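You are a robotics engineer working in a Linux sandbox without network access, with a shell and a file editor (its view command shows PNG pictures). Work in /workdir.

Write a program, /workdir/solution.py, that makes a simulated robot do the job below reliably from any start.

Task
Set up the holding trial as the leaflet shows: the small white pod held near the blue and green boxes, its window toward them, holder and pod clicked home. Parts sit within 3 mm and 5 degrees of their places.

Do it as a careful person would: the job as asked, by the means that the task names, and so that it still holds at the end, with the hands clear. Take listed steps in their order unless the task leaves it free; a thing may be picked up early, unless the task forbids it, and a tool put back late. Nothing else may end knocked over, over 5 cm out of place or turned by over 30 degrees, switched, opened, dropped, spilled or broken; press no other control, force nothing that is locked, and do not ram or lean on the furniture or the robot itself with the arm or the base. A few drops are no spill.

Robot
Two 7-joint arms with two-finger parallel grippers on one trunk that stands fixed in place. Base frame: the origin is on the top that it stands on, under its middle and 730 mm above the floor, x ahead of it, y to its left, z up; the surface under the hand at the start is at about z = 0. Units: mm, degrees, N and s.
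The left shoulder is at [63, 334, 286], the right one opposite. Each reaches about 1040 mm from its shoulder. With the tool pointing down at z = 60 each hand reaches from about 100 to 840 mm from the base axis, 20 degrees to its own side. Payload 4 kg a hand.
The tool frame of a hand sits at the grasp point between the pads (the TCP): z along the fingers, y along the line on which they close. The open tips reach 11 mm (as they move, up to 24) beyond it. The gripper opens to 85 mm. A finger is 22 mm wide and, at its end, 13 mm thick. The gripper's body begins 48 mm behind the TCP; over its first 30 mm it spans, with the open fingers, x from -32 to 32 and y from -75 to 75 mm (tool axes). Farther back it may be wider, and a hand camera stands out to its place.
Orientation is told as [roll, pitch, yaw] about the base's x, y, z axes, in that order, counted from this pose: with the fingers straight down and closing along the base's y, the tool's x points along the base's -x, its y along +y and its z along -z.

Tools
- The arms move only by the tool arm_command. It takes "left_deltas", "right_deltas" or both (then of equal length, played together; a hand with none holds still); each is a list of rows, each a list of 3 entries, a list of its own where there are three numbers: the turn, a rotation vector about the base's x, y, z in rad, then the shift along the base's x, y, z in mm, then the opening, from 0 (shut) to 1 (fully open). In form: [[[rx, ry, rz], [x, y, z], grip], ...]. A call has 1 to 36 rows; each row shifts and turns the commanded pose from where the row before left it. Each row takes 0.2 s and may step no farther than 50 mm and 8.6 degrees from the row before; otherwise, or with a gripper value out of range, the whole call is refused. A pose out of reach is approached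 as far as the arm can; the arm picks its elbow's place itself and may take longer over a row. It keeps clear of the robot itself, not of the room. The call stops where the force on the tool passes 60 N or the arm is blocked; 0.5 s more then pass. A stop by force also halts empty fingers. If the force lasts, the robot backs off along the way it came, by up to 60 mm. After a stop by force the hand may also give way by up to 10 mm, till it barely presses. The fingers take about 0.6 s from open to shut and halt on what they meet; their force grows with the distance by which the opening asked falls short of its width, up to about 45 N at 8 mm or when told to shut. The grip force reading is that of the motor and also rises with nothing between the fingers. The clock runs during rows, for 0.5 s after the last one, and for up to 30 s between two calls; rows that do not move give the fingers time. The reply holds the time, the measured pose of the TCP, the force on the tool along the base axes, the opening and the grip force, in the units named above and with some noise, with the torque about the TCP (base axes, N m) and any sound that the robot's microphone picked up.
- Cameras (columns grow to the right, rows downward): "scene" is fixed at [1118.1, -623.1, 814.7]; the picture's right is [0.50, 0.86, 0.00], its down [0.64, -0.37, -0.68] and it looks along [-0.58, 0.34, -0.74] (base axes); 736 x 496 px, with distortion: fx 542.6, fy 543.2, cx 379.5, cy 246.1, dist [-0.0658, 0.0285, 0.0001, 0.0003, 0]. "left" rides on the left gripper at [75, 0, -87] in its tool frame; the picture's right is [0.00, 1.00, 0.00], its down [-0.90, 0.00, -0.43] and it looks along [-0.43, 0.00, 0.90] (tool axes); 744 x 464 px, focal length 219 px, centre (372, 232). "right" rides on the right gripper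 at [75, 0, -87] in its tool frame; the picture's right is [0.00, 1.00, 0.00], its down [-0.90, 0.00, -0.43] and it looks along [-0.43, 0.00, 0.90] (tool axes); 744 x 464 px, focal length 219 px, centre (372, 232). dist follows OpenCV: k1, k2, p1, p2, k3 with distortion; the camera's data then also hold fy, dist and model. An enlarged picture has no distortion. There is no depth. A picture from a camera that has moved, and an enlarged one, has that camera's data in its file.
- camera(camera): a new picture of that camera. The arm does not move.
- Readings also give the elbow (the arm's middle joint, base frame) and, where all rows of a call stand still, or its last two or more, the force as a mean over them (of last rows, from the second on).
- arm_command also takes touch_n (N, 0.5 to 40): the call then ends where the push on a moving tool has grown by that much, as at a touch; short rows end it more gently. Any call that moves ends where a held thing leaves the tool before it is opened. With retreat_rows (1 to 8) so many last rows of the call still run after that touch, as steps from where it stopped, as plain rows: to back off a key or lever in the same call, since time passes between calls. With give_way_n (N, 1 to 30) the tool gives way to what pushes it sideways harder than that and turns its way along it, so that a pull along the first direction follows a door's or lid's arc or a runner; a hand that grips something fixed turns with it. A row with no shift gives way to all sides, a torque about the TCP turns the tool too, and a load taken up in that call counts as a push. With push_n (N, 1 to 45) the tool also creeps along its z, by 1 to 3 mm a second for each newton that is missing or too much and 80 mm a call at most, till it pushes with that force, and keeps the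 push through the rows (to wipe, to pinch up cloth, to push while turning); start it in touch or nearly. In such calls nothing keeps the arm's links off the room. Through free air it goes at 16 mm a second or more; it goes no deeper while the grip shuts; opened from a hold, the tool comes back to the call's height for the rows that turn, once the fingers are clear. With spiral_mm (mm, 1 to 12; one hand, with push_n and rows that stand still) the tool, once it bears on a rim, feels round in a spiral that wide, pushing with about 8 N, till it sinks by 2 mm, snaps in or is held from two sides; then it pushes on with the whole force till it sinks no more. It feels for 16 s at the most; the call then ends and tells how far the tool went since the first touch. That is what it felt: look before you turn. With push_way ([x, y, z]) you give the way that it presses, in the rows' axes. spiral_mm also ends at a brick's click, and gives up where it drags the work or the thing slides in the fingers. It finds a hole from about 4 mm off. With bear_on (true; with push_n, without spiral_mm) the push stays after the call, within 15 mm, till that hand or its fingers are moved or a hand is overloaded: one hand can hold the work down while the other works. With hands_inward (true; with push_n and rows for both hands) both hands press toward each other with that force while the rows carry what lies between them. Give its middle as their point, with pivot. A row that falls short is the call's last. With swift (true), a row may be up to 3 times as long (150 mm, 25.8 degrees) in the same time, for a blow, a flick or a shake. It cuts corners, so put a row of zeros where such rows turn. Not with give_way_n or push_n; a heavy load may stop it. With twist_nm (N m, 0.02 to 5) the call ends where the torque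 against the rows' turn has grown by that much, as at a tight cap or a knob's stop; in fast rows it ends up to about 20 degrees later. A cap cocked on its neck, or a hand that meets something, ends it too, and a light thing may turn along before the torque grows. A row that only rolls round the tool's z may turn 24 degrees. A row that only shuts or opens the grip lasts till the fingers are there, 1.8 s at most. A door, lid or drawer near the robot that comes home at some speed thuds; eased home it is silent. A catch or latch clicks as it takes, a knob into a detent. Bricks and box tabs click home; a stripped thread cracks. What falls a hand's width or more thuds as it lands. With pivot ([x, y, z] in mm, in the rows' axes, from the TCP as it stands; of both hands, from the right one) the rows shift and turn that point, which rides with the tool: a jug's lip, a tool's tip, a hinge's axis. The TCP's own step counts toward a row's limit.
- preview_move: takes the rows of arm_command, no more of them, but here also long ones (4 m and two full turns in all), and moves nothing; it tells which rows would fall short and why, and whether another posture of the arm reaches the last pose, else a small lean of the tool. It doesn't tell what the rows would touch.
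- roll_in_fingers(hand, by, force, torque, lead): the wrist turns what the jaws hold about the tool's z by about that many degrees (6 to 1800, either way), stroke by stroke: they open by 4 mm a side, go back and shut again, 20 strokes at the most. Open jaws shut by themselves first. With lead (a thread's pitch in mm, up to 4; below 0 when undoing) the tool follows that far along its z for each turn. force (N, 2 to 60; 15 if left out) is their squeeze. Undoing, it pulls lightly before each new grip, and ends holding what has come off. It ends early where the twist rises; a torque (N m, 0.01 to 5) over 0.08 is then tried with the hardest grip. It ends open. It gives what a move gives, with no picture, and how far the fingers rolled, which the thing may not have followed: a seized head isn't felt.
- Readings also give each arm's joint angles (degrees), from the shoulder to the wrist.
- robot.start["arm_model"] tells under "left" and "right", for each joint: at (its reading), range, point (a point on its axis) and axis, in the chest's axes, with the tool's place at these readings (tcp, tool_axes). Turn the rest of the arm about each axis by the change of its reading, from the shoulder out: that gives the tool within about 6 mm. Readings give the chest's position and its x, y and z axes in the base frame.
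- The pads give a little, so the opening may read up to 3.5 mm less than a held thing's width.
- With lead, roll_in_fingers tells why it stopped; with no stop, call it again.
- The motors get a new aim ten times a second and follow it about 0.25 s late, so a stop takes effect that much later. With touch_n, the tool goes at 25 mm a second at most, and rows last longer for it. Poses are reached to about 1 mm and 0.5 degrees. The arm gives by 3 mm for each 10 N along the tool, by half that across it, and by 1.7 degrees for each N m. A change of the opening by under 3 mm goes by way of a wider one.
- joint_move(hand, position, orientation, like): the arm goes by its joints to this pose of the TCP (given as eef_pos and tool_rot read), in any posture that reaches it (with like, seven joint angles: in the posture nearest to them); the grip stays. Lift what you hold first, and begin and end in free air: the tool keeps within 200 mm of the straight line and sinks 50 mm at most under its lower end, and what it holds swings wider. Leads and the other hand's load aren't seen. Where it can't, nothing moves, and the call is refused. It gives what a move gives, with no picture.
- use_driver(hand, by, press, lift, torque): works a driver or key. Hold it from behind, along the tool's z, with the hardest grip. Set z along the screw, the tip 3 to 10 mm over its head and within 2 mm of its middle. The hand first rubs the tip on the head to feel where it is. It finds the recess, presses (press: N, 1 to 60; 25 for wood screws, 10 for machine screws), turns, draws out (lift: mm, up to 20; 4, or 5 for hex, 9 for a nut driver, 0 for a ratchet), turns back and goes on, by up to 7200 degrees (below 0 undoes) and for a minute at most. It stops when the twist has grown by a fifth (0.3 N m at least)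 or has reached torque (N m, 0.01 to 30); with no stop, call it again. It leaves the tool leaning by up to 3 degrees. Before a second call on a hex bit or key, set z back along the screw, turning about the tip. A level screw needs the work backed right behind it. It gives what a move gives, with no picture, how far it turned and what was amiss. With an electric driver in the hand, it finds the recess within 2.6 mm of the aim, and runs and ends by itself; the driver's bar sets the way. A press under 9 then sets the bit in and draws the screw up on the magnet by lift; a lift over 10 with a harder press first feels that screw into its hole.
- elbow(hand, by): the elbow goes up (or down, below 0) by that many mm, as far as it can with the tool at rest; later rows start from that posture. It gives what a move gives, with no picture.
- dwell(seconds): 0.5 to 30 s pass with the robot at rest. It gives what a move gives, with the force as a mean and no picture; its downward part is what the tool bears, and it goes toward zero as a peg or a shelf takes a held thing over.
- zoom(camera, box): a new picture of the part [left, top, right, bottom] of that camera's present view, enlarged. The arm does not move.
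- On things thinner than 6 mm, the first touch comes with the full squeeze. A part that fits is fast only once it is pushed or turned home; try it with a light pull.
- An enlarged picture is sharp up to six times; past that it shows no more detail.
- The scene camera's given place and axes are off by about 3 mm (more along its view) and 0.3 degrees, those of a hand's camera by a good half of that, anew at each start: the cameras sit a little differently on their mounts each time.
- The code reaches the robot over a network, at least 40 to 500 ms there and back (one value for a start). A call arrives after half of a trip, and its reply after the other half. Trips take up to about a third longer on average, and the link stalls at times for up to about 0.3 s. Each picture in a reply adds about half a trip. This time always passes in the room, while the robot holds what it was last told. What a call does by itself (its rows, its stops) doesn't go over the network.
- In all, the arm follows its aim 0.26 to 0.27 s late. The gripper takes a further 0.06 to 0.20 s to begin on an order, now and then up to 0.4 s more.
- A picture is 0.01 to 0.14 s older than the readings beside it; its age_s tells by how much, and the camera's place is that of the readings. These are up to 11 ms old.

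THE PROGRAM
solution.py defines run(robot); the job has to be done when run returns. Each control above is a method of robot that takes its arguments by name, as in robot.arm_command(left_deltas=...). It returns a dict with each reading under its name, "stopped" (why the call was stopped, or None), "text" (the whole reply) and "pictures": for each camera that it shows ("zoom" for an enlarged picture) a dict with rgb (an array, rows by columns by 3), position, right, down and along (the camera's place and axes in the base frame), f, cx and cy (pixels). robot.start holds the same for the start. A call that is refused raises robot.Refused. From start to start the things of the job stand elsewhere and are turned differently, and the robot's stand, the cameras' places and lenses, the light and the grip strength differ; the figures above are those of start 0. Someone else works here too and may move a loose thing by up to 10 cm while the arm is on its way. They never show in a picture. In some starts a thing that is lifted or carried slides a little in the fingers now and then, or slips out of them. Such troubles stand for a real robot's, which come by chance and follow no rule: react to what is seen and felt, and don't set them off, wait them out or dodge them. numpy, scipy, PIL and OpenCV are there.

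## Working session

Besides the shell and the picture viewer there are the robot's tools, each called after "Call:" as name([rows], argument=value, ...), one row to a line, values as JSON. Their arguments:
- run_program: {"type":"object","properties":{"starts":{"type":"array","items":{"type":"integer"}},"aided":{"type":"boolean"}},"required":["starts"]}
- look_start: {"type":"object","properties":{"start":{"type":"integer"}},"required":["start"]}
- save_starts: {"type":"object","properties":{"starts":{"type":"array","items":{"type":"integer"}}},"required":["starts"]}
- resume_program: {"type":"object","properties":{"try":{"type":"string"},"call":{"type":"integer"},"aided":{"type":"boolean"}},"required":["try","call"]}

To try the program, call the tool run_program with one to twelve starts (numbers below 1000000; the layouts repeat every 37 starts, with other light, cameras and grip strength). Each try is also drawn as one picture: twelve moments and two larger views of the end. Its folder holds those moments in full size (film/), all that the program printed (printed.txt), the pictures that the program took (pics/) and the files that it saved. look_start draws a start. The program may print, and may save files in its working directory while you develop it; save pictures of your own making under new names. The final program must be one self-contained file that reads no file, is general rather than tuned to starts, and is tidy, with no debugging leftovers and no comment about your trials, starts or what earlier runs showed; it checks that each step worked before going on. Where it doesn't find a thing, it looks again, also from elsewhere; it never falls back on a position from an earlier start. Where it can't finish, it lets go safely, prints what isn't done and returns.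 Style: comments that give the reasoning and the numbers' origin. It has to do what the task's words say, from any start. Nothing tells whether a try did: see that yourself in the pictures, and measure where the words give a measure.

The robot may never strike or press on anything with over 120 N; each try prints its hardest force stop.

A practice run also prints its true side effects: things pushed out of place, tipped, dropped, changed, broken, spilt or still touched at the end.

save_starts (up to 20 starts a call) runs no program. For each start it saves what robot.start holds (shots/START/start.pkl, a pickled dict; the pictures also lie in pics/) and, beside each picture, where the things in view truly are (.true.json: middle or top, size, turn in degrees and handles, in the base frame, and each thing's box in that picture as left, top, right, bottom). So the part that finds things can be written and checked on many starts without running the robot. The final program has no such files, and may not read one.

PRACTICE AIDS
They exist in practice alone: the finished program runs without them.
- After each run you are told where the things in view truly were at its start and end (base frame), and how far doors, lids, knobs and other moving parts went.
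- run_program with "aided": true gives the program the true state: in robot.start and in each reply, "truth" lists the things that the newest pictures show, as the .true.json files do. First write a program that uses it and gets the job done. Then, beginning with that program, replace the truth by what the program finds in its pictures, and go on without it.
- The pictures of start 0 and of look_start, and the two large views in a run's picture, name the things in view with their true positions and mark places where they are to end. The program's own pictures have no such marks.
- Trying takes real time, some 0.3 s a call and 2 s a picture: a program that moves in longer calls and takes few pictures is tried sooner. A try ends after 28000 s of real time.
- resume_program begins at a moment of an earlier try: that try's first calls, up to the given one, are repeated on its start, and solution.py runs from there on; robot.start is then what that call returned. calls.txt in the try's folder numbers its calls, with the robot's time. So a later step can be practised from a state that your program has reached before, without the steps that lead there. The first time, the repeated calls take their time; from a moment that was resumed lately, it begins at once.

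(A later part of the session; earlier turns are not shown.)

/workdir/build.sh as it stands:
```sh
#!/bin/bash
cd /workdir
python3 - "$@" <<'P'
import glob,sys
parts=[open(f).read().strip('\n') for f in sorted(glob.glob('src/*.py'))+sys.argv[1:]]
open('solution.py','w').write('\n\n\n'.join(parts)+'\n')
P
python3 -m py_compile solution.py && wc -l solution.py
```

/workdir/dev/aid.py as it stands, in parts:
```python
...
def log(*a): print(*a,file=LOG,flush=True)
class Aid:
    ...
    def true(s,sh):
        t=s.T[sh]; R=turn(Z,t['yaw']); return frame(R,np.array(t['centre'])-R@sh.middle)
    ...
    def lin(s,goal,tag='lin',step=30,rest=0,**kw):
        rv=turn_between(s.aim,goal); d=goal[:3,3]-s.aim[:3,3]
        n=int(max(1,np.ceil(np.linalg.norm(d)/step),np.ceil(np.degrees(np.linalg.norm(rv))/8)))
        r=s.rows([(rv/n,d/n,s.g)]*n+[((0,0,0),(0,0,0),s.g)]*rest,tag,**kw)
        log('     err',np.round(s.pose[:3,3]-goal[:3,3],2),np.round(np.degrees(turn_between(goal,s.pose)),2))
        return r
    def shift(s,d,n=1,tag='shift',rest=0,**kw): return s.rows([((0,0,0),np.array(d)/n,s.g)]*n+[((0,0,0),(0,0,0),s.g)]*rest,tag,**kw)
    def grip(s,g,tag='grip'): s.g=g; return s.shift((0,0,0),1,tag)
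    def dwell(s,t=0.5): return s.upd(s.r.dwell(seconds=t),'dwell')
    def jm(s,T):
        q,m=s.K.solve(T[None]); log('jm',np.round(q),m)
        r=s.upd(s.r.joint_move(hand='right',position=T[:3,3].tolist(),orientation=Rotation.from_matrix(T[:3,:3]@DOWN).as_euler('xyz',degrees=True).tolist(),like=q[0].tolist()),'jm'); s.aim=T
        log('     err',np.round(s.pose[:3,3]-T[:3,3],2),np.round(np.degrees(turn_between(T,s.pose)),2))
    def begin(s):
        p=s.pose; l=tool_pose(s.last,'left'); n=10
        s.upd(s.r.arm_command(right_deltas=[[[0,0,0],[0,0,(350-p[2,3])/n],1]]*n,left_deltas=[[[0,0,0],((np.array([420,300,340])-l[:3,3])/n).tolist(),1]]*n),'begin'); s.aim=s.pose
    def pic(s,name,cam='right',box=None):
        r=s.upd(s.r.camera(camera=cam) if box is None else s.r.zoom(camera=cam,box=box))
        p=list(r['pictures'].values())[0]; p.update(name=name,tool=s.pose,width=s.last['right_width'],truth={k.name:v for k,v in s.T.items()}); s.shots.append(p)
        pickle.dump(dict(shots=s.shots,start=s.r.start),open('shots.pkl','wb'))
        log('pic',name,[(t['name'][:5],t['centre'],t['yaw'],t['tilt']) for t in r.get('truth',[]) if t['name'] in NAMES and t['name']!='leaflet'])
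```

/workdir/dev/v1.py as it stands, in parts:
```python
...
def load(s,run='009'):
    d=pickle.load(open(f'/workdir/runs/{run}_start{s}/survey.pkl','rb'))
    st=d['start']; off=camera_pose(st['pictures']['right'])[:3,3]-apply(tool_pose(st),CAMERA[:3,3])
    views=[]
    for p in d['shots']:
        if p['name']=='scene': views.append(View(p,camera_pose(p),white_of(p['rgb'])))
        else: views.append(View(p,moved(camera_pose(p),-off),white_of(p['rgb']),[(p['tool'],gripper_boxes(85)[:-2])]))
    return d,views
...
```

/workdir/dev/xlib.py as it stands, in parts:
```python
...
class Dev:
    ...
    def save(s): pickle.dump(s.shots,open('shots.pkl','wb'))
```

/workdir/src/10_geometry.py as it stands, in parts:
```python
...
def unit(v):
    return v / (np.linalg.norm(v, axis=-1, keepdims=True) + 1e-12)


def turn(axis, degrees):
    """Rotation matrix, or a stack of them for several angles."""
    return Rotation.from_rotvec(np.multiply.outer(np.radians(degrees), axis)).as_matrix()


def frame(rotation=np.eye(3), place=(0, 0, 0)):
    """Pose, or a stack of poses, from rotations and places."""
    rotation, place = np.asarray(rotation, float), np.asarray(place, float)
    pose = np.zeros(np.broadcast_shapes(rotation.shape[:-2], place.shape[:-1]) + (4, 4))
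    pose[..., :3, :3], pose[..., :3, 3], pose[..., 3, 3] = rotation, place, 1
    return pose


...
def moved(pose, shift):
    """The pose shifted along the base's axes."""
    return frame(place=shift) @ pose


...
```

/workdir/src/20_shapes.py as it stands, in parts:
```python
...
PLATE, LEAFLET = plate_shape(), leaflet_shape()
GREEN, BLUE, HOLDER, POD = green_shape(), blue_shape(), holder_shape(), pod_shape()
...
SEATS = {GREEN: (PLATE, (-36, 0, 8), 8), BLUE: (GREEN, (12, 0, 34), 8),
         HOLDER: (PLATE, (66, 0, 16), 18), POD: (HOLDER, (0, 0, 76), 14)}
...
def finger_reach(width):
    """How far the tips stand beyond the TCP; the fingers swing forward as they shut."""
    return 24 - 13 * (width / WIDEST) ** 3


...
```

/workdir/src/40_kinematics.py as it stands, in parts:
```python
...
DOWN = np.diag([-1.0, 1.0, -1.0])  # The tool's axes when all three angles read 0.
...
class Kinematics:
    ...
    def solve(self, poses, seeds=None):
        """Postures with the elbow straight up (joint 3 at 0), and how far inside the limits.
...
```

```bash
cd /workdir && python3 - <<'E'
import re
for l in open('runs/012_start29/log.txt'):
    if l.startswith(('pic','     err','jm [','lin','away','lift','begin','jm')): continue
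    l=re.sub(r' t [\d.]+','',l.rstrip()); l=l.replace(' []','').replace(', ',',')
    l=re.sub(r' M \[[^\]]*\]','',l)
    print(l[:220])
E
```

```text
===== green box
down p [768.0,-441.4,33.8] [-0.3,0.0,-128.8] F [0.9,-0.6,-0.2] w 80.3 0.1  
grip p [767.9,-441.3,33.9] [-0.2,0.0,-128.8] F [-0.18,0.1,0.04] w 55.8 41.6  
dwell p [767.9,-441.3,33.9] [-0.2,0.0,-128.8] F [-0.2,0.08,0.04] w 55.8 41.8  
dwell p [767.2,-442.3,120.2] [-0.2,0.0,-128.8] F [0.07,-0.07,-0.81] w 55.8 41.0  
hover p [615.9,-382.6,57.2] [0.0,0.0,-44.9] F [-1.1,-0.2,-1.3] w 55.8 41.7  
dwell p [615.8,-382.8,57.6] [0.0,0.0,-44.9] F [-0.28,0.01,-0.42] w 55.8 41.7  
goal z [ 615.45584412 -382.45584412   42.28250275]
insert p [616.1,-382.5,43.1] [0.0,0.0,-44.9] F [-0.6,0.1,-0.2] w 55.8 41.8 STOP stopped in row 16 (right hand): the force on the tool changed by as much as was asked; the commanded pose now lies on the row's line,as far 
dwell p [616.1,-382.5,43.1] [0.0,0.0,-44.9] F [-0.47,-0.15,0.16] w 55.8 41.3  
push p [615.9,-383.0,43.1] [-0.1,0.0,-45.0] F [-0.27,0.61,1.93] w 55.8 41.1  
push p [615.9,-383.0,43.1] [-0.1,0.0,-45.0] F [0.07,0.17,2.47] w 55.8 41.1  
push p [615.9,-383.0,43.0] [-0.1,0.0,-44.9] F [0.18,0.44,5.16] w 55.8 42.0  
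push p [615.9,-383.0,43.0] [-0.1,0.0,-44.9] F [0.05,0.0,5.51] w 55.8 41.2  
push p [615.9,-383.0,43.0] [-0.1,0.0,-45.0] F [-1.33,-1.08,8.85] w 55.8 42.2  
push p [616.0,-382.9,43.0] [-0.1,0.0,-45.0] F [-2.33,-0.54,10.56] w 55.8 40.8  
push p [616.1,-382.9,43.0] [-0.1,0.0,-45.0] F [-2.48,-0.53,12.51] w 55.8 41.9  
push p [616.2,-382.8,43.0] [-0.1,0.0,-45.0] F [-3.19,-0.67,14.27] w 55.8 41.7  
push p [616.2,-382.7,43.0] [-0.1,0.0,-45.0] F [-3.71,-0.52,15.89] w 55.8 41.3  
push p [616.3,-382.7,42.9] [-0.1,0.0,-45.0] F [-4.35,0.35,17.4] w 55.8 42.0  
push p [616.4,-382.6,42.9] [-0.1,0.0,-45.0] F [-5.02,0.86,19.02] w 55.8 42.0  
push p [616.4,-382.6,42.9] [-0.1,0.0,-45.0] F [-6.05,-0.09,21.0] w 55.8 41.4  
pull p [616.4,-382.6,42.9] [-0.1,0.0,-45.0] F [-5.18,0.68,19.33] w 55.8 41.7  
pull p [616.4,-382.6,42.9] [-0.1,0.0,-45.0] F [-4.71,0.52,17.65] w 55.8 41.8  
pull p [616.4,-382.6,42.9] [-0.1,0.0,-45.0] F [-3.55,0.75,15.73] w 55.8 42.1  
pull p [616.4,-382.6,43.0] [-0.1,0.0,-45.0] F [-3.0,0.34,14.18] w 55.8 41.2  
pull p [616.4,-382.6,43.0] [-0.1,0.0,-45.0] F [-2.38,0.55,12.31] w 55.8 42.2  
pull p [616.4,-382.6,43.0] [-0.1,0.0,-45.0] F [-1.93,0.08,10.59] w 55.8 41.6  
pull p [616.3,-382.6,43.0] [-0.1,0.0,-45.0] F [-0.77,0.28,9.19] w 55.8 41.6  
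pull p [616.4,-382.6,43.0] [-0.1,0.0,-45.0] F [-1.08,0.58,6.68] w 55.8 42.5  
pull p [616.4,-382.6,43.0] [-0.1,0.0,-45.0] F [-1.54,0.68,6.34] w 55.8 41.6  
pull p [616.0,-382.6,43.1] [0.0,0.0,-44.9] F [0.65,0.2,2.92] w 55.8 41.5  
pull p [615.9,-382.6,43.1] [0.0,0.0,-44.9] F [1.08,0.09,2.8] w 55.8 41.5  
pull p [615.3,-382.8,43.3] [0.0,0.0,-45.0] F [1.6,-0.35,0.32] w 55.8 40.8  
open p [615.2,-382.7,43.2] [0.0,0.0,-45.0] F [0.25,-0.02,0.09] w 72.1 0.2  
grip p [615.8,-381.4,143.7] [0.1,-0.1,-45.0] F [0.02,-0.12,0.0] w 84.9 0.0  
===== blue box
down p [686.6,-517.1,51.6] [0.2,-0.1,44.2] F [-0.3,0.4,-0.5] w 67.9 0.1  
grip p [686.6,-517.1,51.9] [0.2,-0.1,44.2] F [-0.1,0.07,0.17] w 44.0 41.6  
dwell p [686.6,-517.1,51.9] [0.2,-0.1,44.2] F [-0.04,-0.09,0.28] w 44.0 41.8  
dwell p [685.9,-517.2,209.1] [0.2,-0.1,44.2] F [-0.13,-0.04,-0.59] w 44.0 41.2  
hover p [608.0,-375.9,110.2] [0.1,0.2,134.8] F [-1.6,-0.4,0.3] w 44.0 42.2  
dwell p [608.3,-375.8,110.1] [0.1,0.1,134.8] F [-0.01,0.01,-0.57] w 44.0 42.1  
goal z [ 606.97056275 -373.97056275   94.19679707]
insert p [606.9,-374.3,102.6] [0.1,0.1,134.8] F [-0.1,0.9,0.1] w 44.0 41.2 STOP stopped in row 9 (right hand): the force on the tool changed by as much as was asked; the commanded pose now lies on the row's line,as far a
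dwell p [607.0,-374.3,102.6] [0.1,0.1,134.8] F [-0.45,0.49,0.3] w 44.0 41.6  
push p [607.0,-374.3,102.5] [0.1,0.2,134.8] F [-0.79,0.38,2.05] w 44.0 41.8  
push p [607.1,-374.3,102.5] [0.1,0.3,134.8] F [-1.09,0.38,4.25] w 44.0 42.0  
push p [607.3,-374.3,102.4] [0.1,0.4,134.7] F [-1.87,0.23,5.84] w 44.0 41.7  
push p [607.3,-374.3,102.3] [0.1,0.6,134.8] F [-0.84,0.14,6.67] w 44.0 41.9  
push p [607.9,-374.2,102.3] [0.1,0.5,134.7] F [-2.6,0.24,8.75] w 44.0 41.4  
push p [608.0,-374.2,102.2] [0.1,0.7,134.7] F [-1.67,0.32,9.77] w 44.0 41.9  
push p [608.2,-374.2,102.2] [0.1,0.7,134.8] F [-1.47,0.02,9.61] w 44.0 41.7  
push p [608.2,-374.1,102.0] [0.0,1.0,134.8] F [-1.74,0.27,12.73] w 44.0 41.7  
push p [608.3,-374.1,102.0] [0.0,1.0,134.8] F [-1.25,-0.14,12.25] w 44.0 42.2  
push p [608.4,-374.3,102.0] [0.0,1.0,134.8] F [-2.1,-0.04,14.67] w 44.0 41.5  
push p [608.6,-374.3,102.0] [0.0,1.0,134.8] F [-2.48,0.18,16.01] w 44.0 41.8  
push p [608.8,-374.4,101.9] [0.0,1.0,134.8] F [-3.54,0.41,17.68] w 44.0 41.9  
pull p [608.9,-374.4,101.9] [0.0,1.0,134.9] F [-2.73,0.18,16.09] w 44.0 42.0  
pull p [608.9,-374.4,101.9] [0.0,1.1,134.8] F [-1.27,-0.36,14.52] w 44.0 42.0  
pull p [608.8,-374.4,101.9] [0.0,1.1,134.8] F [-0.81,-0.29,13.91] w 44.0 42.0  
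pull p [609.0,-374.4,102.2] [0.0,0.9,134.8] F [-0.31,0.06,11.46] w 44.0 41.8  
pull p [609.1,-374.4,102.2] [0.0,0.9,134.8] F [-0.69,0.36,10.69] w 44.0 42.3  
pull p [609.1,-374.4,102.3] [0.0,0.9,134.8] F [-0.49,0.14,9.31] w 44.0 42.6  
pull p [609.1,-374.4,102.3] [0.0,0.8,134.8] F [0.64,-0.17,7.98] w 44.0 42.1  
pull p [608.8,-374.4,102.4] [0.0,0.7,134.8] F [1.65,-0.23,5.04] w 44.0 41.4  
pull p [607.8,-374.5,102.4] [0.0,0.5,134.8] F [1.26,-0.28,3.57] w 44.0 42.0  
pull p [607.7,-374.4,102.4] [0.1,0.5,134.8] F [0.53,0.26,3.54] w 44.0 41.5  
pull p [607.3,-374.4,102.4] [0.1,0.4,134.8] F [1.14,-0.59,2.34] w 44.0 41.7  
pull p [606.3,-373.8,102.7] [0.1,0.2,134.8] F [0.21,0.11,0.86] w 44.0 41.6  
open p [606.4,-373.8,102.6] [0.1,0.1,134.8] F [0.07,0.08,0.55] w 60.1 0.0  
grip p [607.1,-373.8,202.9] [0.1,0.2,134.8] F [-0.03,0.03,-0.05] w 84.9 0.1  
===== holder
down p [352.0,-186.1,92.6] [0.1,-0.1,-61.1] F [-0.6,-0.1,0.4] w 68.7 0.0  
grip p [351.8,-186.2,92.9] [0.1,-0.1,-61.1] F [-0.02,-0.19,-0.14] w 45.1 41.3  
dwell p [351.8,-186.1,92.9] [0.1,-0.1,-61.1] F [-0.1,-0.16,0.07] w 45.1 41.3  
dwell p [349.7,-188.3,211.4] [0.1,-0.1,-61.1] F [-0.19,0.12,-1.22] w 45.1 41.2  
hover p [541.3,-309.5,129.5] [-0.1,0.0,135.0] F [0.2,-0.3,-0.4] w 45.1 41.4  
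dwell p [541.2,-309.7,129.5] [0.0,-0.1,135.0] F [-0.08,0.26,-1.11] w 45.1 41.5  
goal z [ 543.33095244 -310.33095244  104.07103603]
insert p [543.3,-310.6,121.5] [0.0,-0.1,135.0] F [-1.0,0.4,0.1] w 45.1 41.7 STOP stopped in row 11 (right hand): the force on the tool changed by as much as was asked; the commanded pose now lies on the row's line,as far
dwell p [543.3,-310.6,121.5] [0.0,-0.1,135.0] F [-0.39,-0.22,0.02] w 45.1 42.0  
push p [543.3,-310.6,121.5] [0.0,-0.1,135.0] F [-0.36,0.1,-0.32] w 45.1 41.8  
push p [543.2,-310.6,121.4] [0.0,-0.1,135.0] F [-0.88,-0.44,2.37] w 45.1 41.1  
push p [543.5,-310.8,118.6] [0.3,-0.2,135.0] F [-1.05,-0.29,0.44] w 45.1 41.2  
push p [543.3,-310.5,118.2] [0.4,0.0,134.9] F [-2.08,-1.82,-1.1] w 45.1 41.6  
push p [543.2,-310.5,117.9] [0.4,0.0,135.0] F [-2.3,-2.33,1.11] w 45.1 41.2  
push p [542.8,-310.8,117.4] [0.2,-0.1,135.0] F [-1.58,-1.57,1.21] w 45.1 41.0  
push p [543.1,-310.6,116.3] [0.3,0.0,135.0] F [-1.57,-1.76,2.73] w 45.1 41.4  
push p [543.1,-310.6,116.0] [0.4,0.0,135.0] F [-1.62,-2.4,3.25] w 45.1 40.9  
push p [543.2,-310.6,115.8] [0.4,0.0,135.0] F [-1.78,-2.29,4.1] w 45.1 41.5  
push p [542.9,-310.7,114.3] [0.2,0.0,135.0] F [-1.37,-1.22,2.93] w 45.1 41.0  
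push p [543.1,-310.5,113.4] [0.3,0.0,135.0] F [-1.66,-2.16,3.03] w 45.1 41.8  
push p [543.0,-310.5,111.5] [0.2,0.0,135.0] F [-0.99,-1.46,3.01] w 45.1 41.1  
pull p [542.9,-310.6,111.5] [0.1,0.0,135.0] F [-0.11,-0.69,0.25] w 45.1 41.2  
pull p [542.9,-310.6,111.5] [0.1,0.0,135.0] F [0.42,0.03,-2.34] w 45.1 41.4  
pull p [542.9,-310.3,111.7] [0.2,0.1,135.0] F [0.32,-1.58,-4.81] w 45.1 41.4  
pull p [543.0,-310.8,112.4] [0.2,-0.1,135.0] F [-0.72,-0.63,-5.0] w 45.1 40.8  
pull p [542.7,-311.1,113.7] [0.1,-0.1,135.0] F [-0.46,-0.19,-5.31] w 45.1 40.9  
open p [543.3,-310.3,115.0] [0.1,-0.1,135.0] F [-0.23,-0.2,-1.0] w 61.3 0.1  
grip p [542.9,-310.7,216.3] [0.1,0.0,135.0] F [0.11,0.01,-0.01] w 85.2 0.0  
===== pod
down p [570.7,-158.0,52.1] [0.2,-0.1,165.9] F [0.1,-0.4,0.6] w 61.7 0.1  
grip p [570.9,-158.0,52.3] [0.2,-0.1,165.9] F [-0.12,-0.13,0.17] w 38.1 41.9  
dwell p [570.8,-158.0,52.3] [0.2,-0.1,165.9] F [-0.01,0.14,0.31] w 38.1 41.7  
dwell p [570.0,-157.0,210.0] [0.2,-0.1,165.9] F [0.23,-0.07,-0.18] w 38.1 42.2  
hover p [542.3,-310.5,164.1] [0.2,0.0,134.9] F [-0.6,0.0,0.1] w 38.1 41.7  
dwell p [542.5,-310.6,164.3] [0.2,0.0,134.9] F [-0.66,-0.27,-0.92] w 38.1 41.4  
goal z [ 543.33095244 -310.33095244  142.83845146]
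insert p [543.7,-310.5,150.4] [0.2,0.6,134.9] F [0.7,-1.2,-1.3] w 38.1 41.7 STOP stopped in row 16 (right hand): the force on the tool changed by as much as was asked; the commanded pose now lies on the row's line,as far
dwell p [543.7,-311.0,150.5] [0.1,0.4,134.9] F [1.17,-1.21,-2.71] w 38.1 40.9  
push p [543.8,-311.3,150.4] [0.1,0.2,134.9] F [0.84,-1.1,-0.88] w 38.1 41.8  
push p [543.6,-310.9,150.4] [0.2,0.4,134.9] F [0.8,-2.0,1.33] w 38.1 41.6  
push p [543.5,-311.0,150.3] [0.1,0.4,134.9] F [1.55,-1.34,3.51] w 38.1 41.9  
push p [544.0,-311.2,150.2] [0.2,0.2,134.9] F [-0.27,-1.05,4.92] w 38.1 41.9  
push p [543.8,-311.2,149.9] [0.1,0.2,134.9] F [-0.02,-1.59,6.65] w 38.1 41.7  
push p [543.8,-311.2,149.9] [0.1,0.2,134.9] F [0.08,-1.86,6.5] w 38.1 41.3  
push p [544.0,-310.9,149.5] [0.2,0.3,134.9] F [-0.52,-1.86,8.45] w 38.1 41.5  
push p [544.0,-311.0,149.3] [0.1,0.3,134.9] F [-0.38,-1.79,10.0] w 38.1 41.3  
push p [544.3,-310.4,148.8] [0.3,0.3,134.8] F [-0.91,-2.09,11.5] w 38.1 42.0  
push p [544.4,-310.7,148.7] [0.2,0.3,134.9] F [-1.23,-1.88,12.0] w 38.1 41.6  
push p [544.5,-310.8,148.4] [0.2,0.2,134.9] F [-1.44,-1.83,14.05] w 38.1 41.6  
push p [544.2,-310.9,145.7] [0.2,0.2,134.9] F [-0.93,-1.86,10.88] w 38.1 41.4  ['heard: snap'] ['heard=snap']
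pull p [544.2,-310.9,145.6] [0.2,0.2,134.9] F [-0.59,-1.7,10.49] w 38.1 42.3  
pull p [544.1,-310.9,145.6] [0.1,0.2,134.9] F [0.51,-1.78,7.11] w 38.1 42.0  
pull p [544.0,-310.9,145.6] [0.1,0.3,134.9] F [0.82,-1.39,5.22] w 38.1 41.9  
pull p [543.9,-310.7,145.6] [0.2,0.3,134.9] F [1.07,-2.93,3.42] w 38.1 41.9  
pull p [543.8,-310.6,145.6] [0.2,0.4,134.9] F [1.25,-2.88,1.86] w 38.1 41.2  
pull p [543.8,-310.6,145.6] [0.1,0.4,134.9] F [2.1,-1.54,-0.25] w 38.1 41.9  
pull p [543.7,-310.6,145.6] [0.1,0.4,134.9] F [2.22,-1.97,-0.36] w 38.1 41.3  
pull p [543.7,-310.8,145.3] [0.1,0.4,134.9] F [2.77,-1.35,-3.52] w 38.1 41.5  
pull p [543.9,-310.7,148.6] [0.0,-0.1,134.9] F [0.96,-0.34,-1.62] w 38.1 41.5  ['heard: pop'] ['heard=pop']
pull p [543.6,-310.7,149.2] [0.1,-0.1,134.9] F [-0.05,-0.17,-0.36] w 38.1 41.5  
pull p [543.7,-310.7,150.3] [0.1,-0.1,134.9] F [-0.25,0.1,-0.46] w 38.1 41.7  
pull p [543.9,-310.8,151.0] [0.1,-0.1,134.9] F [0.06,0.13,-0.32] w 38.1 42.2  
pull p [543.4,-310.9,151.8] [0.0,0.1,134.9] F [1.66,-0.51,-1.15] w 38.1 41.5  
pull p [543.3,-310.9,153.8] [0.0,-0.1,134.9] F [0.33,-0.55,-0.66] w 38.1 41.5  
pull p [543.9,-310.4,154.6] [0.1,-0.1,134.9] F [0.48,-0.57,-0.57] w 38.1 41.9  
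pull p [543.7,-310.5,155.2] [0.1,-0.1,134.9] F [0.35,-0.27,-0.36] w 38.1 41.3  
open p [543.7,-310.5,155.2] [0.1,-0.1,134.9] F [-0.02,-0.06,0.08] w 53.7 0.0  
grip p [543.0,-309.1,255.7] [0.0,-0.1,134.9] F [0.02,-0.05,-0.18] w 85.2 0.0  
```

View /workdir/runs/012_start29/film.png

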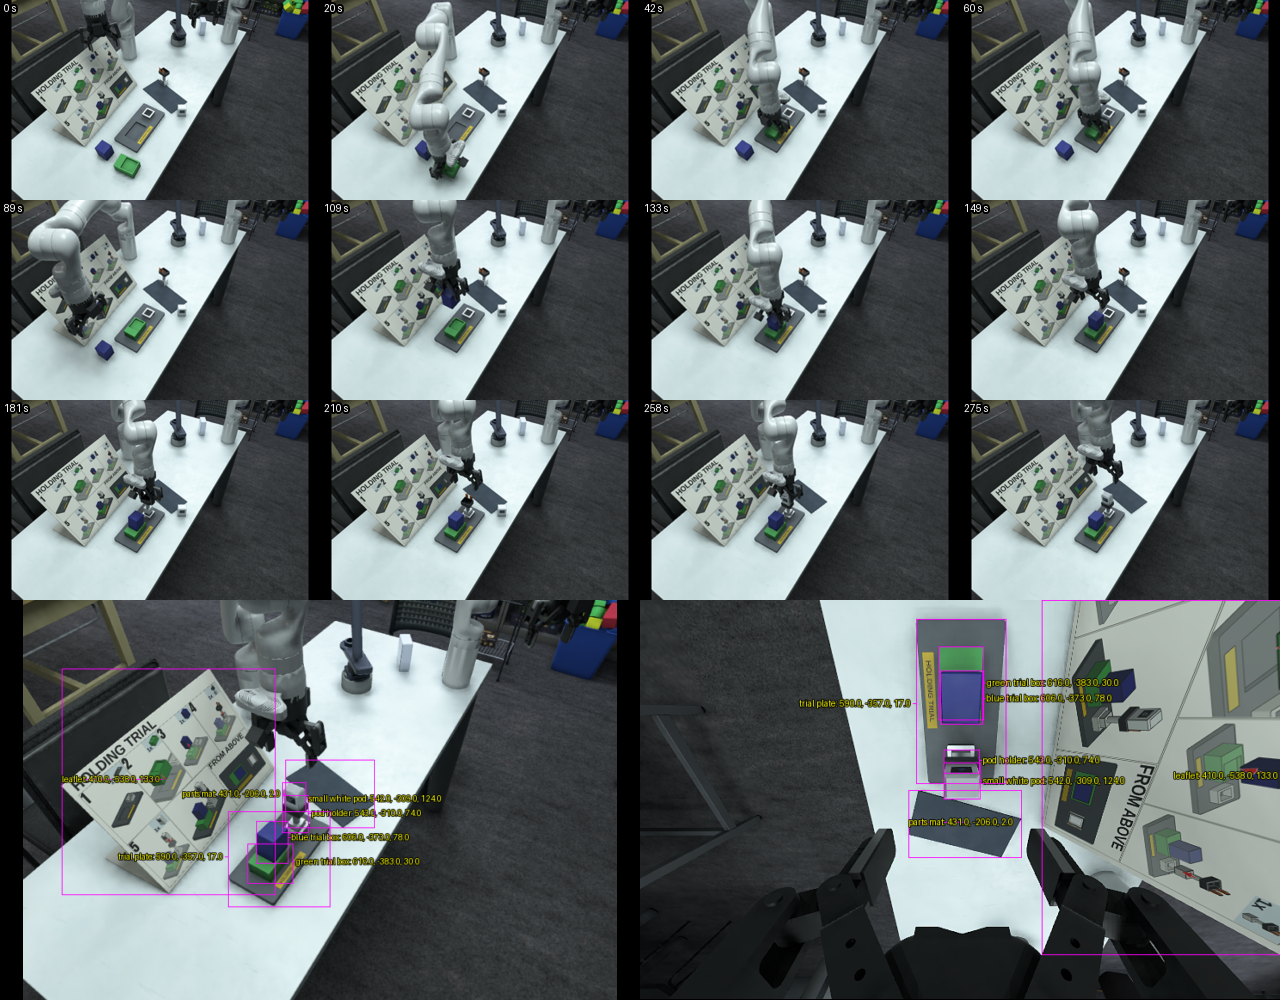

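```bash
cd /workdir && grep -m1 STOP runs/012_start29/log.txt | cut -c150-; cat > dev/x7.py <<'E'
def run(robot):
    a=Aid(robot); a.begin(); a.pic('scene','scene')
    plate=a.true(PLATE); goals={PLATE:plate}
    for part,tipz,w in ((GREEN,14,56),(BLUE,30,44),(HOLDER,66,45),(POD,28,38)):
        log('=====',part.name)
        parent,org,depth=SEATS[part]; goal=goals[part]=goals[parent]@frame(place=org)
        pose=a.true(part)
        Gs=[frame(turn(Z,f)@DOWN,(0,0,tipz+finger_reach(w))) for f in (0,180)]
        G=max(Gs,key=lambda G:a.K.solve(np.array([pose@G,goal@G]))[1].min())
        a.lin(moved(a.aim,(0,0,330-a.aim[2,3])))
        up=lambda T,z: moved(T,(0,0,z-T[2,3]))
        H=100 if part is GREEN else 190
        a.jm(moved(up(pose@G,220),-60*unit((pose[:3,3]-a.K.base)*(1,1,0)) if part is GREEN else (0,0,0))); a.lin(up(pose@G,H))
        a.g=min(1,(w+24)/85); a.lin(pose@G,'down',touch_n=8); a.grip(0)
        z0=a.pose[2,3]-round(pose[2,3]); log('tcp over origin',z0)
        a.lin(up(pose@G,H+20),'lift')
        a.lin(moved(up(a.aim,250),-60*unit((pose[:3,3]-a.K.base)*(1,1,0)) if part is GREEN else (0,0,0))); a.jm(up(goal@G,250)); a.lin(moved(goal@G,(1.2,0.8,depth+8)),'hover'); a.dwell()
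        a.pic(part.name+' hover'); a.pic(part.name+' hover zoom',box=[186,160,558,392])
        a.shift((0,0,-(depth+8+3)),depth+8,'insert',touch_n=4); a.dwell()
        a.shift((0,0,0),3,'spiral',push_n=8,spiral_mm=3); a.dwell()
        a.pic(part.name+' spiralled',box=[186,160,558,392])
        if part in (HOLDER,POD):
            for k in range(22):
                r=a.shift((0,0,-1),1,'push',rest=2)
                if r['stopped'] or r['right_mean force'][2]>28: break
            a.pic(part.name+' pushed',box=[186,160,558,392])
            for k in range(40):
                r=a.shift((0,0,1),1,'pull',rest=2)
                if r['right_mean force'][2]<-20 or 'heard' in r: break
            a.shift((0,0,2),1,'pull',rest=2)
            a.shift((0,0,0),10,'push_n',push_n=25); a.dwell()
        a.grip(min(1,(w+16)/85),'open'); a.lin(moved(a.aim,(0,0,100)),'away'); a.grip(1); a.pic(part.name+' after')
E
./build.sh dev/aid.py dev/x7.py; cat > dev/lg.py <<'E'
import re,sys
for l in open(sys.argv[1]):
    if l.startswith(('     err','jm [','lin','away','lift','begin','jm','down','grip')): continue
    l=re.sub(r' t [\d.]+','',l.rstrip()); l=l.replace(' []','').replace(', ',',')
    l=re.sub(r' M \[[^\]]*\]','',l)
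    if l.startswith(('push ','pull ')):
        l=re.sub(r'p \[[^,]*,[^,]*,([^\]]*)\] \[[^\]]*\] F \[[^,]*,[^,]*,([^\]]*)\] w \S+ \S+',r'\1 \2',l); print(l[2:].strip(),end=' | '); continue
    if l.startswith('pic') and 'after' not in l: continue
    print(l[:int(sys.argv[2]) if len(sys.argv)>2 else 500])
E
```

```text
he force on the tool changed by as much as was asked; the commanded pose now lies on the row's line, as far along as the tool got ["stopped in row 16 (right hand): the force on the tool changed by as much as was asked; the commanded pose now lies on the row's line, as far along as the tool got"] ["stopped in row 16 (right hand)=the force on the tool changed by as much as was asked; the commanded pose now lies on the row's line, as far along as the tool got"]
793 solution.py
```

Call:
run_program(starts=[29], aided=true)

```text
start 29: the program ran to its end; ended at 289 s after 173 calls; force stops 0; side effects: none; picture: runs/013_start29/film.png
truly, at the start (base frame, mm): green trial box middle [767.0, -441.0, 21.0], turned 51.0 degrees; blue trial box middle [685.0, -519.0, 31.0], turned 44.0 degrees; pod holder middle [351.0, -187.0, 61.0], turned -61.0 degrees; small white pod middle [569.0, -158.0, 30.0], turned 166.0 degrees; leaflet middle [410.0, -538.0, 133.0], turned 138.0 degrees; trial plate middle [590.0, -357.0, 17.0], turned 135.0 degrees; parts mat middle [431.0, -206.0, 2.0], turned 118.0 degrees
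truly, at the end (base frame, mm): green trial box middle [616.0, -383.0, 30.0], turned 135.0 degrees; blue trial box middle [608.0, -374.0, 74.0], turned 135.0 degrees; pod holder middle [544.0, -310.0, 73.0], turned 135.0 degrees; small white pod middle [544.0, -310.0, 122.0], turned 135.0 degrees; trial plate middle [590.0, -357.0, 17.0], turned 135.0 degrees; parts mat middle [431.0, -206.0, 2.0], turned 118.0 degrees; leaflet middle [410.0, -538.0, 133.0], turned 138.0 degrees
```

```bash
cd /workdir && python3 dev/lg.py runs/013_start29/log.txt 420
```

```text
===== green box
tcp over origin 33.9
hover p [617.6,-382.3,57.3] [0.0,0.0,-44.8] F [0.6,0.0,-0.4] w 56.0 41.6  
dwell p [617.8,-382.5,57.8] [0.0,0.0,-44.8] F [0.21,0.0,-0.91] w 56.0 41.5  
insert p [616.6,-382.5,49.2] [0.0,0.0,-44.8] F [-1.0,-0.1,0.2] w 56.0 40.7 STOP stopped in row 11 (right hand): the force on the tool changed by as much as was asked; the commanded pose now lies on the row's line,as far along as the tool got ["stopped in row 11 (right hand): the force on the tool changed by as much as was asked; the commanded pose now lies on the row's line,as far along as the tool got"] ["stopped in
dwell p [617.1,-382.5,49.5] [-0.1,0.0,-44.8] F [-1.25,-1.39,0.67] w 56.0 41.9  
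spiral p [615.8,-382.6,43.3] [0.0,0.4,-44.8] F [-1.44,-1.16,5.75] w 56.0 41.8 STOP stopped in row 3 (right hand): it sank and bears again,or is held from two sides; the commanded pose is now the measured one ['the right tool went since the first touch: [-1.4,-0.4,-6.0]','stopped in row 3 (right hand): it sank and bears again,or is held from two sides; the commanded pose is now the measured one'] ['the right tool went
dwell p [616.1,-382.8,43.3] [0.1,0.4,-44.8] F [-0.68,0.29,0.58] w 56.0 41.4  
open p [616.2,-382.8,43.3] [0.1,0.3,-44.8] F [0.06,0.2,0.17] w 71.8 0.1  
pic green box after [('green',[616.0,-383.0,30.0],135.0,0),('blue ',[685.0,-519.0,31.0],44.0,0),('pod h',[351.0,-187.0,61.0],-61.0,0),('small',[569.0,-158.0,30.0],166.0,0),('trial',[590.0,-357.0,17.0],135.0,0)]
===== blue box
tcp over origin 50.2
hover p [607.9,-375.3,111.3] [0.0,0.1,134.9] F [0.5,0.2,-1.2] w 44.0 42.0  
dwell p [608.2,-375.2,111.2] [0.0,0.1,134.9] F [-0.09,-0.07,-0.72] w 44.0 41.9  
insert p [607.9,-373.0,100.1] [0.0,0.0,135.0] F [-0.3,-0.2,0.6] w 44.0 42.3 STOP stopped in row 12 (right hand): the force on the tool changed by as much as was asked; the commanded pose now lies on the row's line,as far along as the tool got ["stopped in row 12 (right hand): the force on the tool changed by as much as was asked; the commanded pose now lies on the row's line,as far along as the tool got"] ["stopped i
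dwell p [608.0,-373.0,100.1] [0.0,0.1,134.9] F [-0.35,0.04,-0.13] w 44.0 41.9  
spiral p [607.4,-373.1,93.0] [0.2,-0.1,135.0] F [-2.45,0.34,5.88] w 44.0 41.1 STOP stopped in row 3 (right hand): it sank and bears again,or is held from two sides; the commanded pose is now the measured one ['the right tool went since the first touch: [-0.8,0.1,-7.0]','stopped in row 3 (right hand): it sank and bears again,or is held from two sides; the commanded pose is now the measured one'] ['the right tool went 
dwell p [607.4,-373.1,93.0] [0.2,-0.1,135.0] F [-0.42,-0.02,0.37] w 44.0 41.8  
open p [607.4,-373.1,93.0] [0.2,-0.1,135.0] F [-0.12,0.18,0.0] w 60.0 0.0  
pic blue box after [('green',[616.0,-383.0,30.0],135.0,0),('blue ',[608.0,-374.0,74.0],135.0,0),('pod h',[351.0,-187.0,61.0],-61.0,0),('small',[569.0,-158.0,30.0],166.0,0),('trial',[590.0,-357.0,17.0],135.0,0)]
===== holder
tcp over origin 87.4
hover p [547.0,-310.4,129.2] [-0.1,-0.1,135.1] F [-1.3,-0.8,-1.9] w 44.8 41.2  
dwell p [546.8,-310.3,130.0] [-0.1,-0.1,135.1] F [0.18,0.11,-1.12] w 44.8 41.3  
insert p [543.8,-309.6,114.4] [0.0,-0.1,135.1] F [-0.4,-0.5,-1.7] w 44.8 41.4 STOP stopped in row 17 (right hand): the force on the tool changed by as much as was asked; the commanded pose now lies on the row's line,as far along as the tool got ["stopped in row 17 (right hand): the force on the tool changed by as much as was asked; the commanded pose now lies on the row's line,as far along as the tool got"] ["stopped
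dwell p [543.9,-309.6,114.5] [0.0,-0.2,135.1] F [-0.69,-0.19,-2.01] w 44.8 41.9  
spiral p [543.0,-310.1,104.2] [-0.5,0.2,134.4] F [-0.39,1.02,6.34] w 44.8 41.9 STOP stopped in row 3 (right hand): it sank and bears again,or is held from two sides; the commanded pose is now the measured one ['the right tool went since the first touch: [-1.2,-0.6,-9.0]','heard: snap','stopped in row 3 (right hand): it sank and bears again,or is held from two sides; the commanded pose is now the measured one'] ['the 
dwell p [543.0,-310.1,104.2] [-0.5,0.1,134.6] F [-0.23,0.21,-0.25] w 44.8 41.5  
sh 104.2 1.69 | sh 104.1 4.63 | sh 104.1 5.97 | sh 104.1 6.31 | sh 104.1 9.93 | sh 104.1 9.99 | sh 103.5 10.24 | sh 103.2 13.47 | sh 103.2 14.2 | sh 103.2 17.42 | sh 103.2 17.44 | sh 103.2 21.31 | sh 103.1 20.96 | sh 103.1 24.85 | sh 103.1 26.49 | sh 103.1 28.59 | ll 103.1 26.69 | ll 103.1 24.8 | ll 103.1 23.02 | ll 103.1 19.69 | ll 103.1 18.81 | ll 103.1 15.34 | ll 103.1 13.41 | ll 103.1 11.67 | ll 103.1 10.33 | ll 103.1 8.81 | ll 103.2 6.81 | ll 103.2 6.54 | ll 103.2 3.1 | ll 103.2 2.92 | ll 103.2 0.66 | ll 103.2 -4.0 | ll 103.2 -8.38 | ll 103.2 -11.28 | ll 103.8 -12.84 | ll 104.4 -13.08 | ll 105.4 -13.16 | ll 111.0 -9.8 | ll 111.0 -3.18 | ll 111.3 -5.3 | ll 111.4 -4.72 | ll 113.0 -4.99 | ll 113.3 -5.3 | ll 116.7 -0.84  ['heard: pop'] ['heard=pop'] | ll 119.3 -0.82 | push_n p [543.4,-310.0,103.2] [-0.3,0.1,134.7] F [-5.1,-0.24,15.53] w 44.8 42.0  ['heard: snap'] ['heard=snap']
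dwell p [543.4,-310.0,103.2] [-0.3,0.2,134.7] F [-7.0,0.02,22.88] w 44.8 42.5  
open p [543.3,-310.0,103.1] [-0.4,0.2,134.7] F [-0.42,0.1,0.36] w 61.2 0.0  
pic holder after [('green',[616.0,-383.0,30.0],135.0,0),('blue ',[608.0,-374.0,74.0],135.0,0),('pod h',[544.0,-310.0,73.0],135.0,0),('small',[569.0,-158.0,30.0],166.0,0),('trial',[590.0,-357.0,17.0],135.0,0)]
===== pod
tcp over origin 52.1
hover p [544.8,-308.0,162.5] [-0.2,0.0,135.1] F [1.2,-0.3,-1.5] w 38.0 41.2  
dwell p [545.0,-308.2,163.1] [-0.2,0.0,135.1] F [-0.09,-0.16,-0.34] w 38.0 41.8  
insert p [545.7,-309.3,157.3] [-0.2,0.0,135.1] F [-0.2,-0.2,1.9] w 38.0 42.0 STOP stopped in row 10 (right hand): the force on the tool changed by as much as was asked; the commanded pose now lies on the row's line,as far along as the tool got ["stopped in row 10 (right hand): the force on the tool changed by as much as was asked; the commanded pose now lies on the row's line,as far along as the tool got"] ["stopped 
dwell p [545.8,-309.3,157.3] [-0.3,-0.1,135.1] F [-0.09,0.18,0.34] w 38.0 41.2  
spiral p [543.0,-309.6,143.7] [0.1,0.5,135.0] F [-0.17,-0.42,5.24] w 38.0 42.0 STOP stopped in row 3 (right hand): it sank and bears again,or is held from two sides; the commanded pose is now the measured one ['the right tool went since the first touch: [-2.8,-0.1,-13.4]','heard: snap','stopped in row 3 (right hand): it sank and bears again,or is held from two sides; the commanded pose is now the measured one'] ['the
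dwell p [543.0,-309.6,143.7] [0.1,0.5,135.0] F [0.1,-0.74,0.21] w 38.0 42.0  
sh 143.7 2.23 | sh 143.7 2.71 | sh 143.7 4.05 | sh 143.7 7.77 | sh 143.6 9.36 | sh 143.6 11.82 | sh 143.6 13.31 | sh 143.7 14.99 | sh 143.7 17.04 | sh 143.7 18.64 | sh 143.7 20.16 | sh 143.6 21.94 | sh 143.6 23.96 | sh 143.6 25.12 | sh 143.6 27.58 | sh 143.5 29.01 | ll 143.5 27.89 | ll 143.5 25.28 | ll 143.5 23.37 | ll 143.5 21.63 | ll 143.5 18.34 | ll 143.5 16.63 | ll 143.5 16.65 | ll 143.5 14.49 | ll 143.5 11.51 | ll 143.5 9.26 | ll 143.5 9.48 | ll 143.5 7.31 | ll 143.5 5.71 | ll 143.6 4.46 | ll 143.6 2.59 | ll 143.6 0.04 | ll 143.7 -1.94 | ll 143.7 -5.31 | ll 147.1 -0.15  ['heard: pop'] ['heard=pop'] | ll 148.2 -0.89 | push_n p [544.2,-310.0,143.3] [0.2,0.4,135.0] F [-4.56,-1.88,19.8] w 38.0 41.6  ['heard: snap'] ['heard=snap']
dwell p [544.2,-310.0,143.3] [0.2,0.4,135.0] F [-5.62,-1.77,24.98] w 38.0 41.6  
open p [544.1,-310.0,143.3] [0.2,0.4,135.0] F [0.11,0.01,0.53] w 53.6 0.0  
pic pod after [('green',[616.0,-383.0,30.0],135.0,0),('blue ',[608.0,-374.0,74.0],135.0,0),('pod h',[544.0,-310.0,73.0],135.0,0),('small',[544.0,-310.0,122.0],135.0,0),('trial',[590.0,-357.0,17.0],135.0,0)]
```

```bash
cd /workdir
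python3 - <<'E'
import pickle,numpy as np
from PIL import Image
d=pickle.load(open('/workdir/runs/013_start29/shots.pkl','rb'))
ims=[s['rgb'] for s in d['shots'] if 'hover' in s['name']]
M=np.vstack([np.hstack(ims[i:i+2]) for i in range(0,8,2)])
Image.fromarray(M).resize((1190,1485)).save('/tmp/m.png')
E
```

```text
(no output)
```

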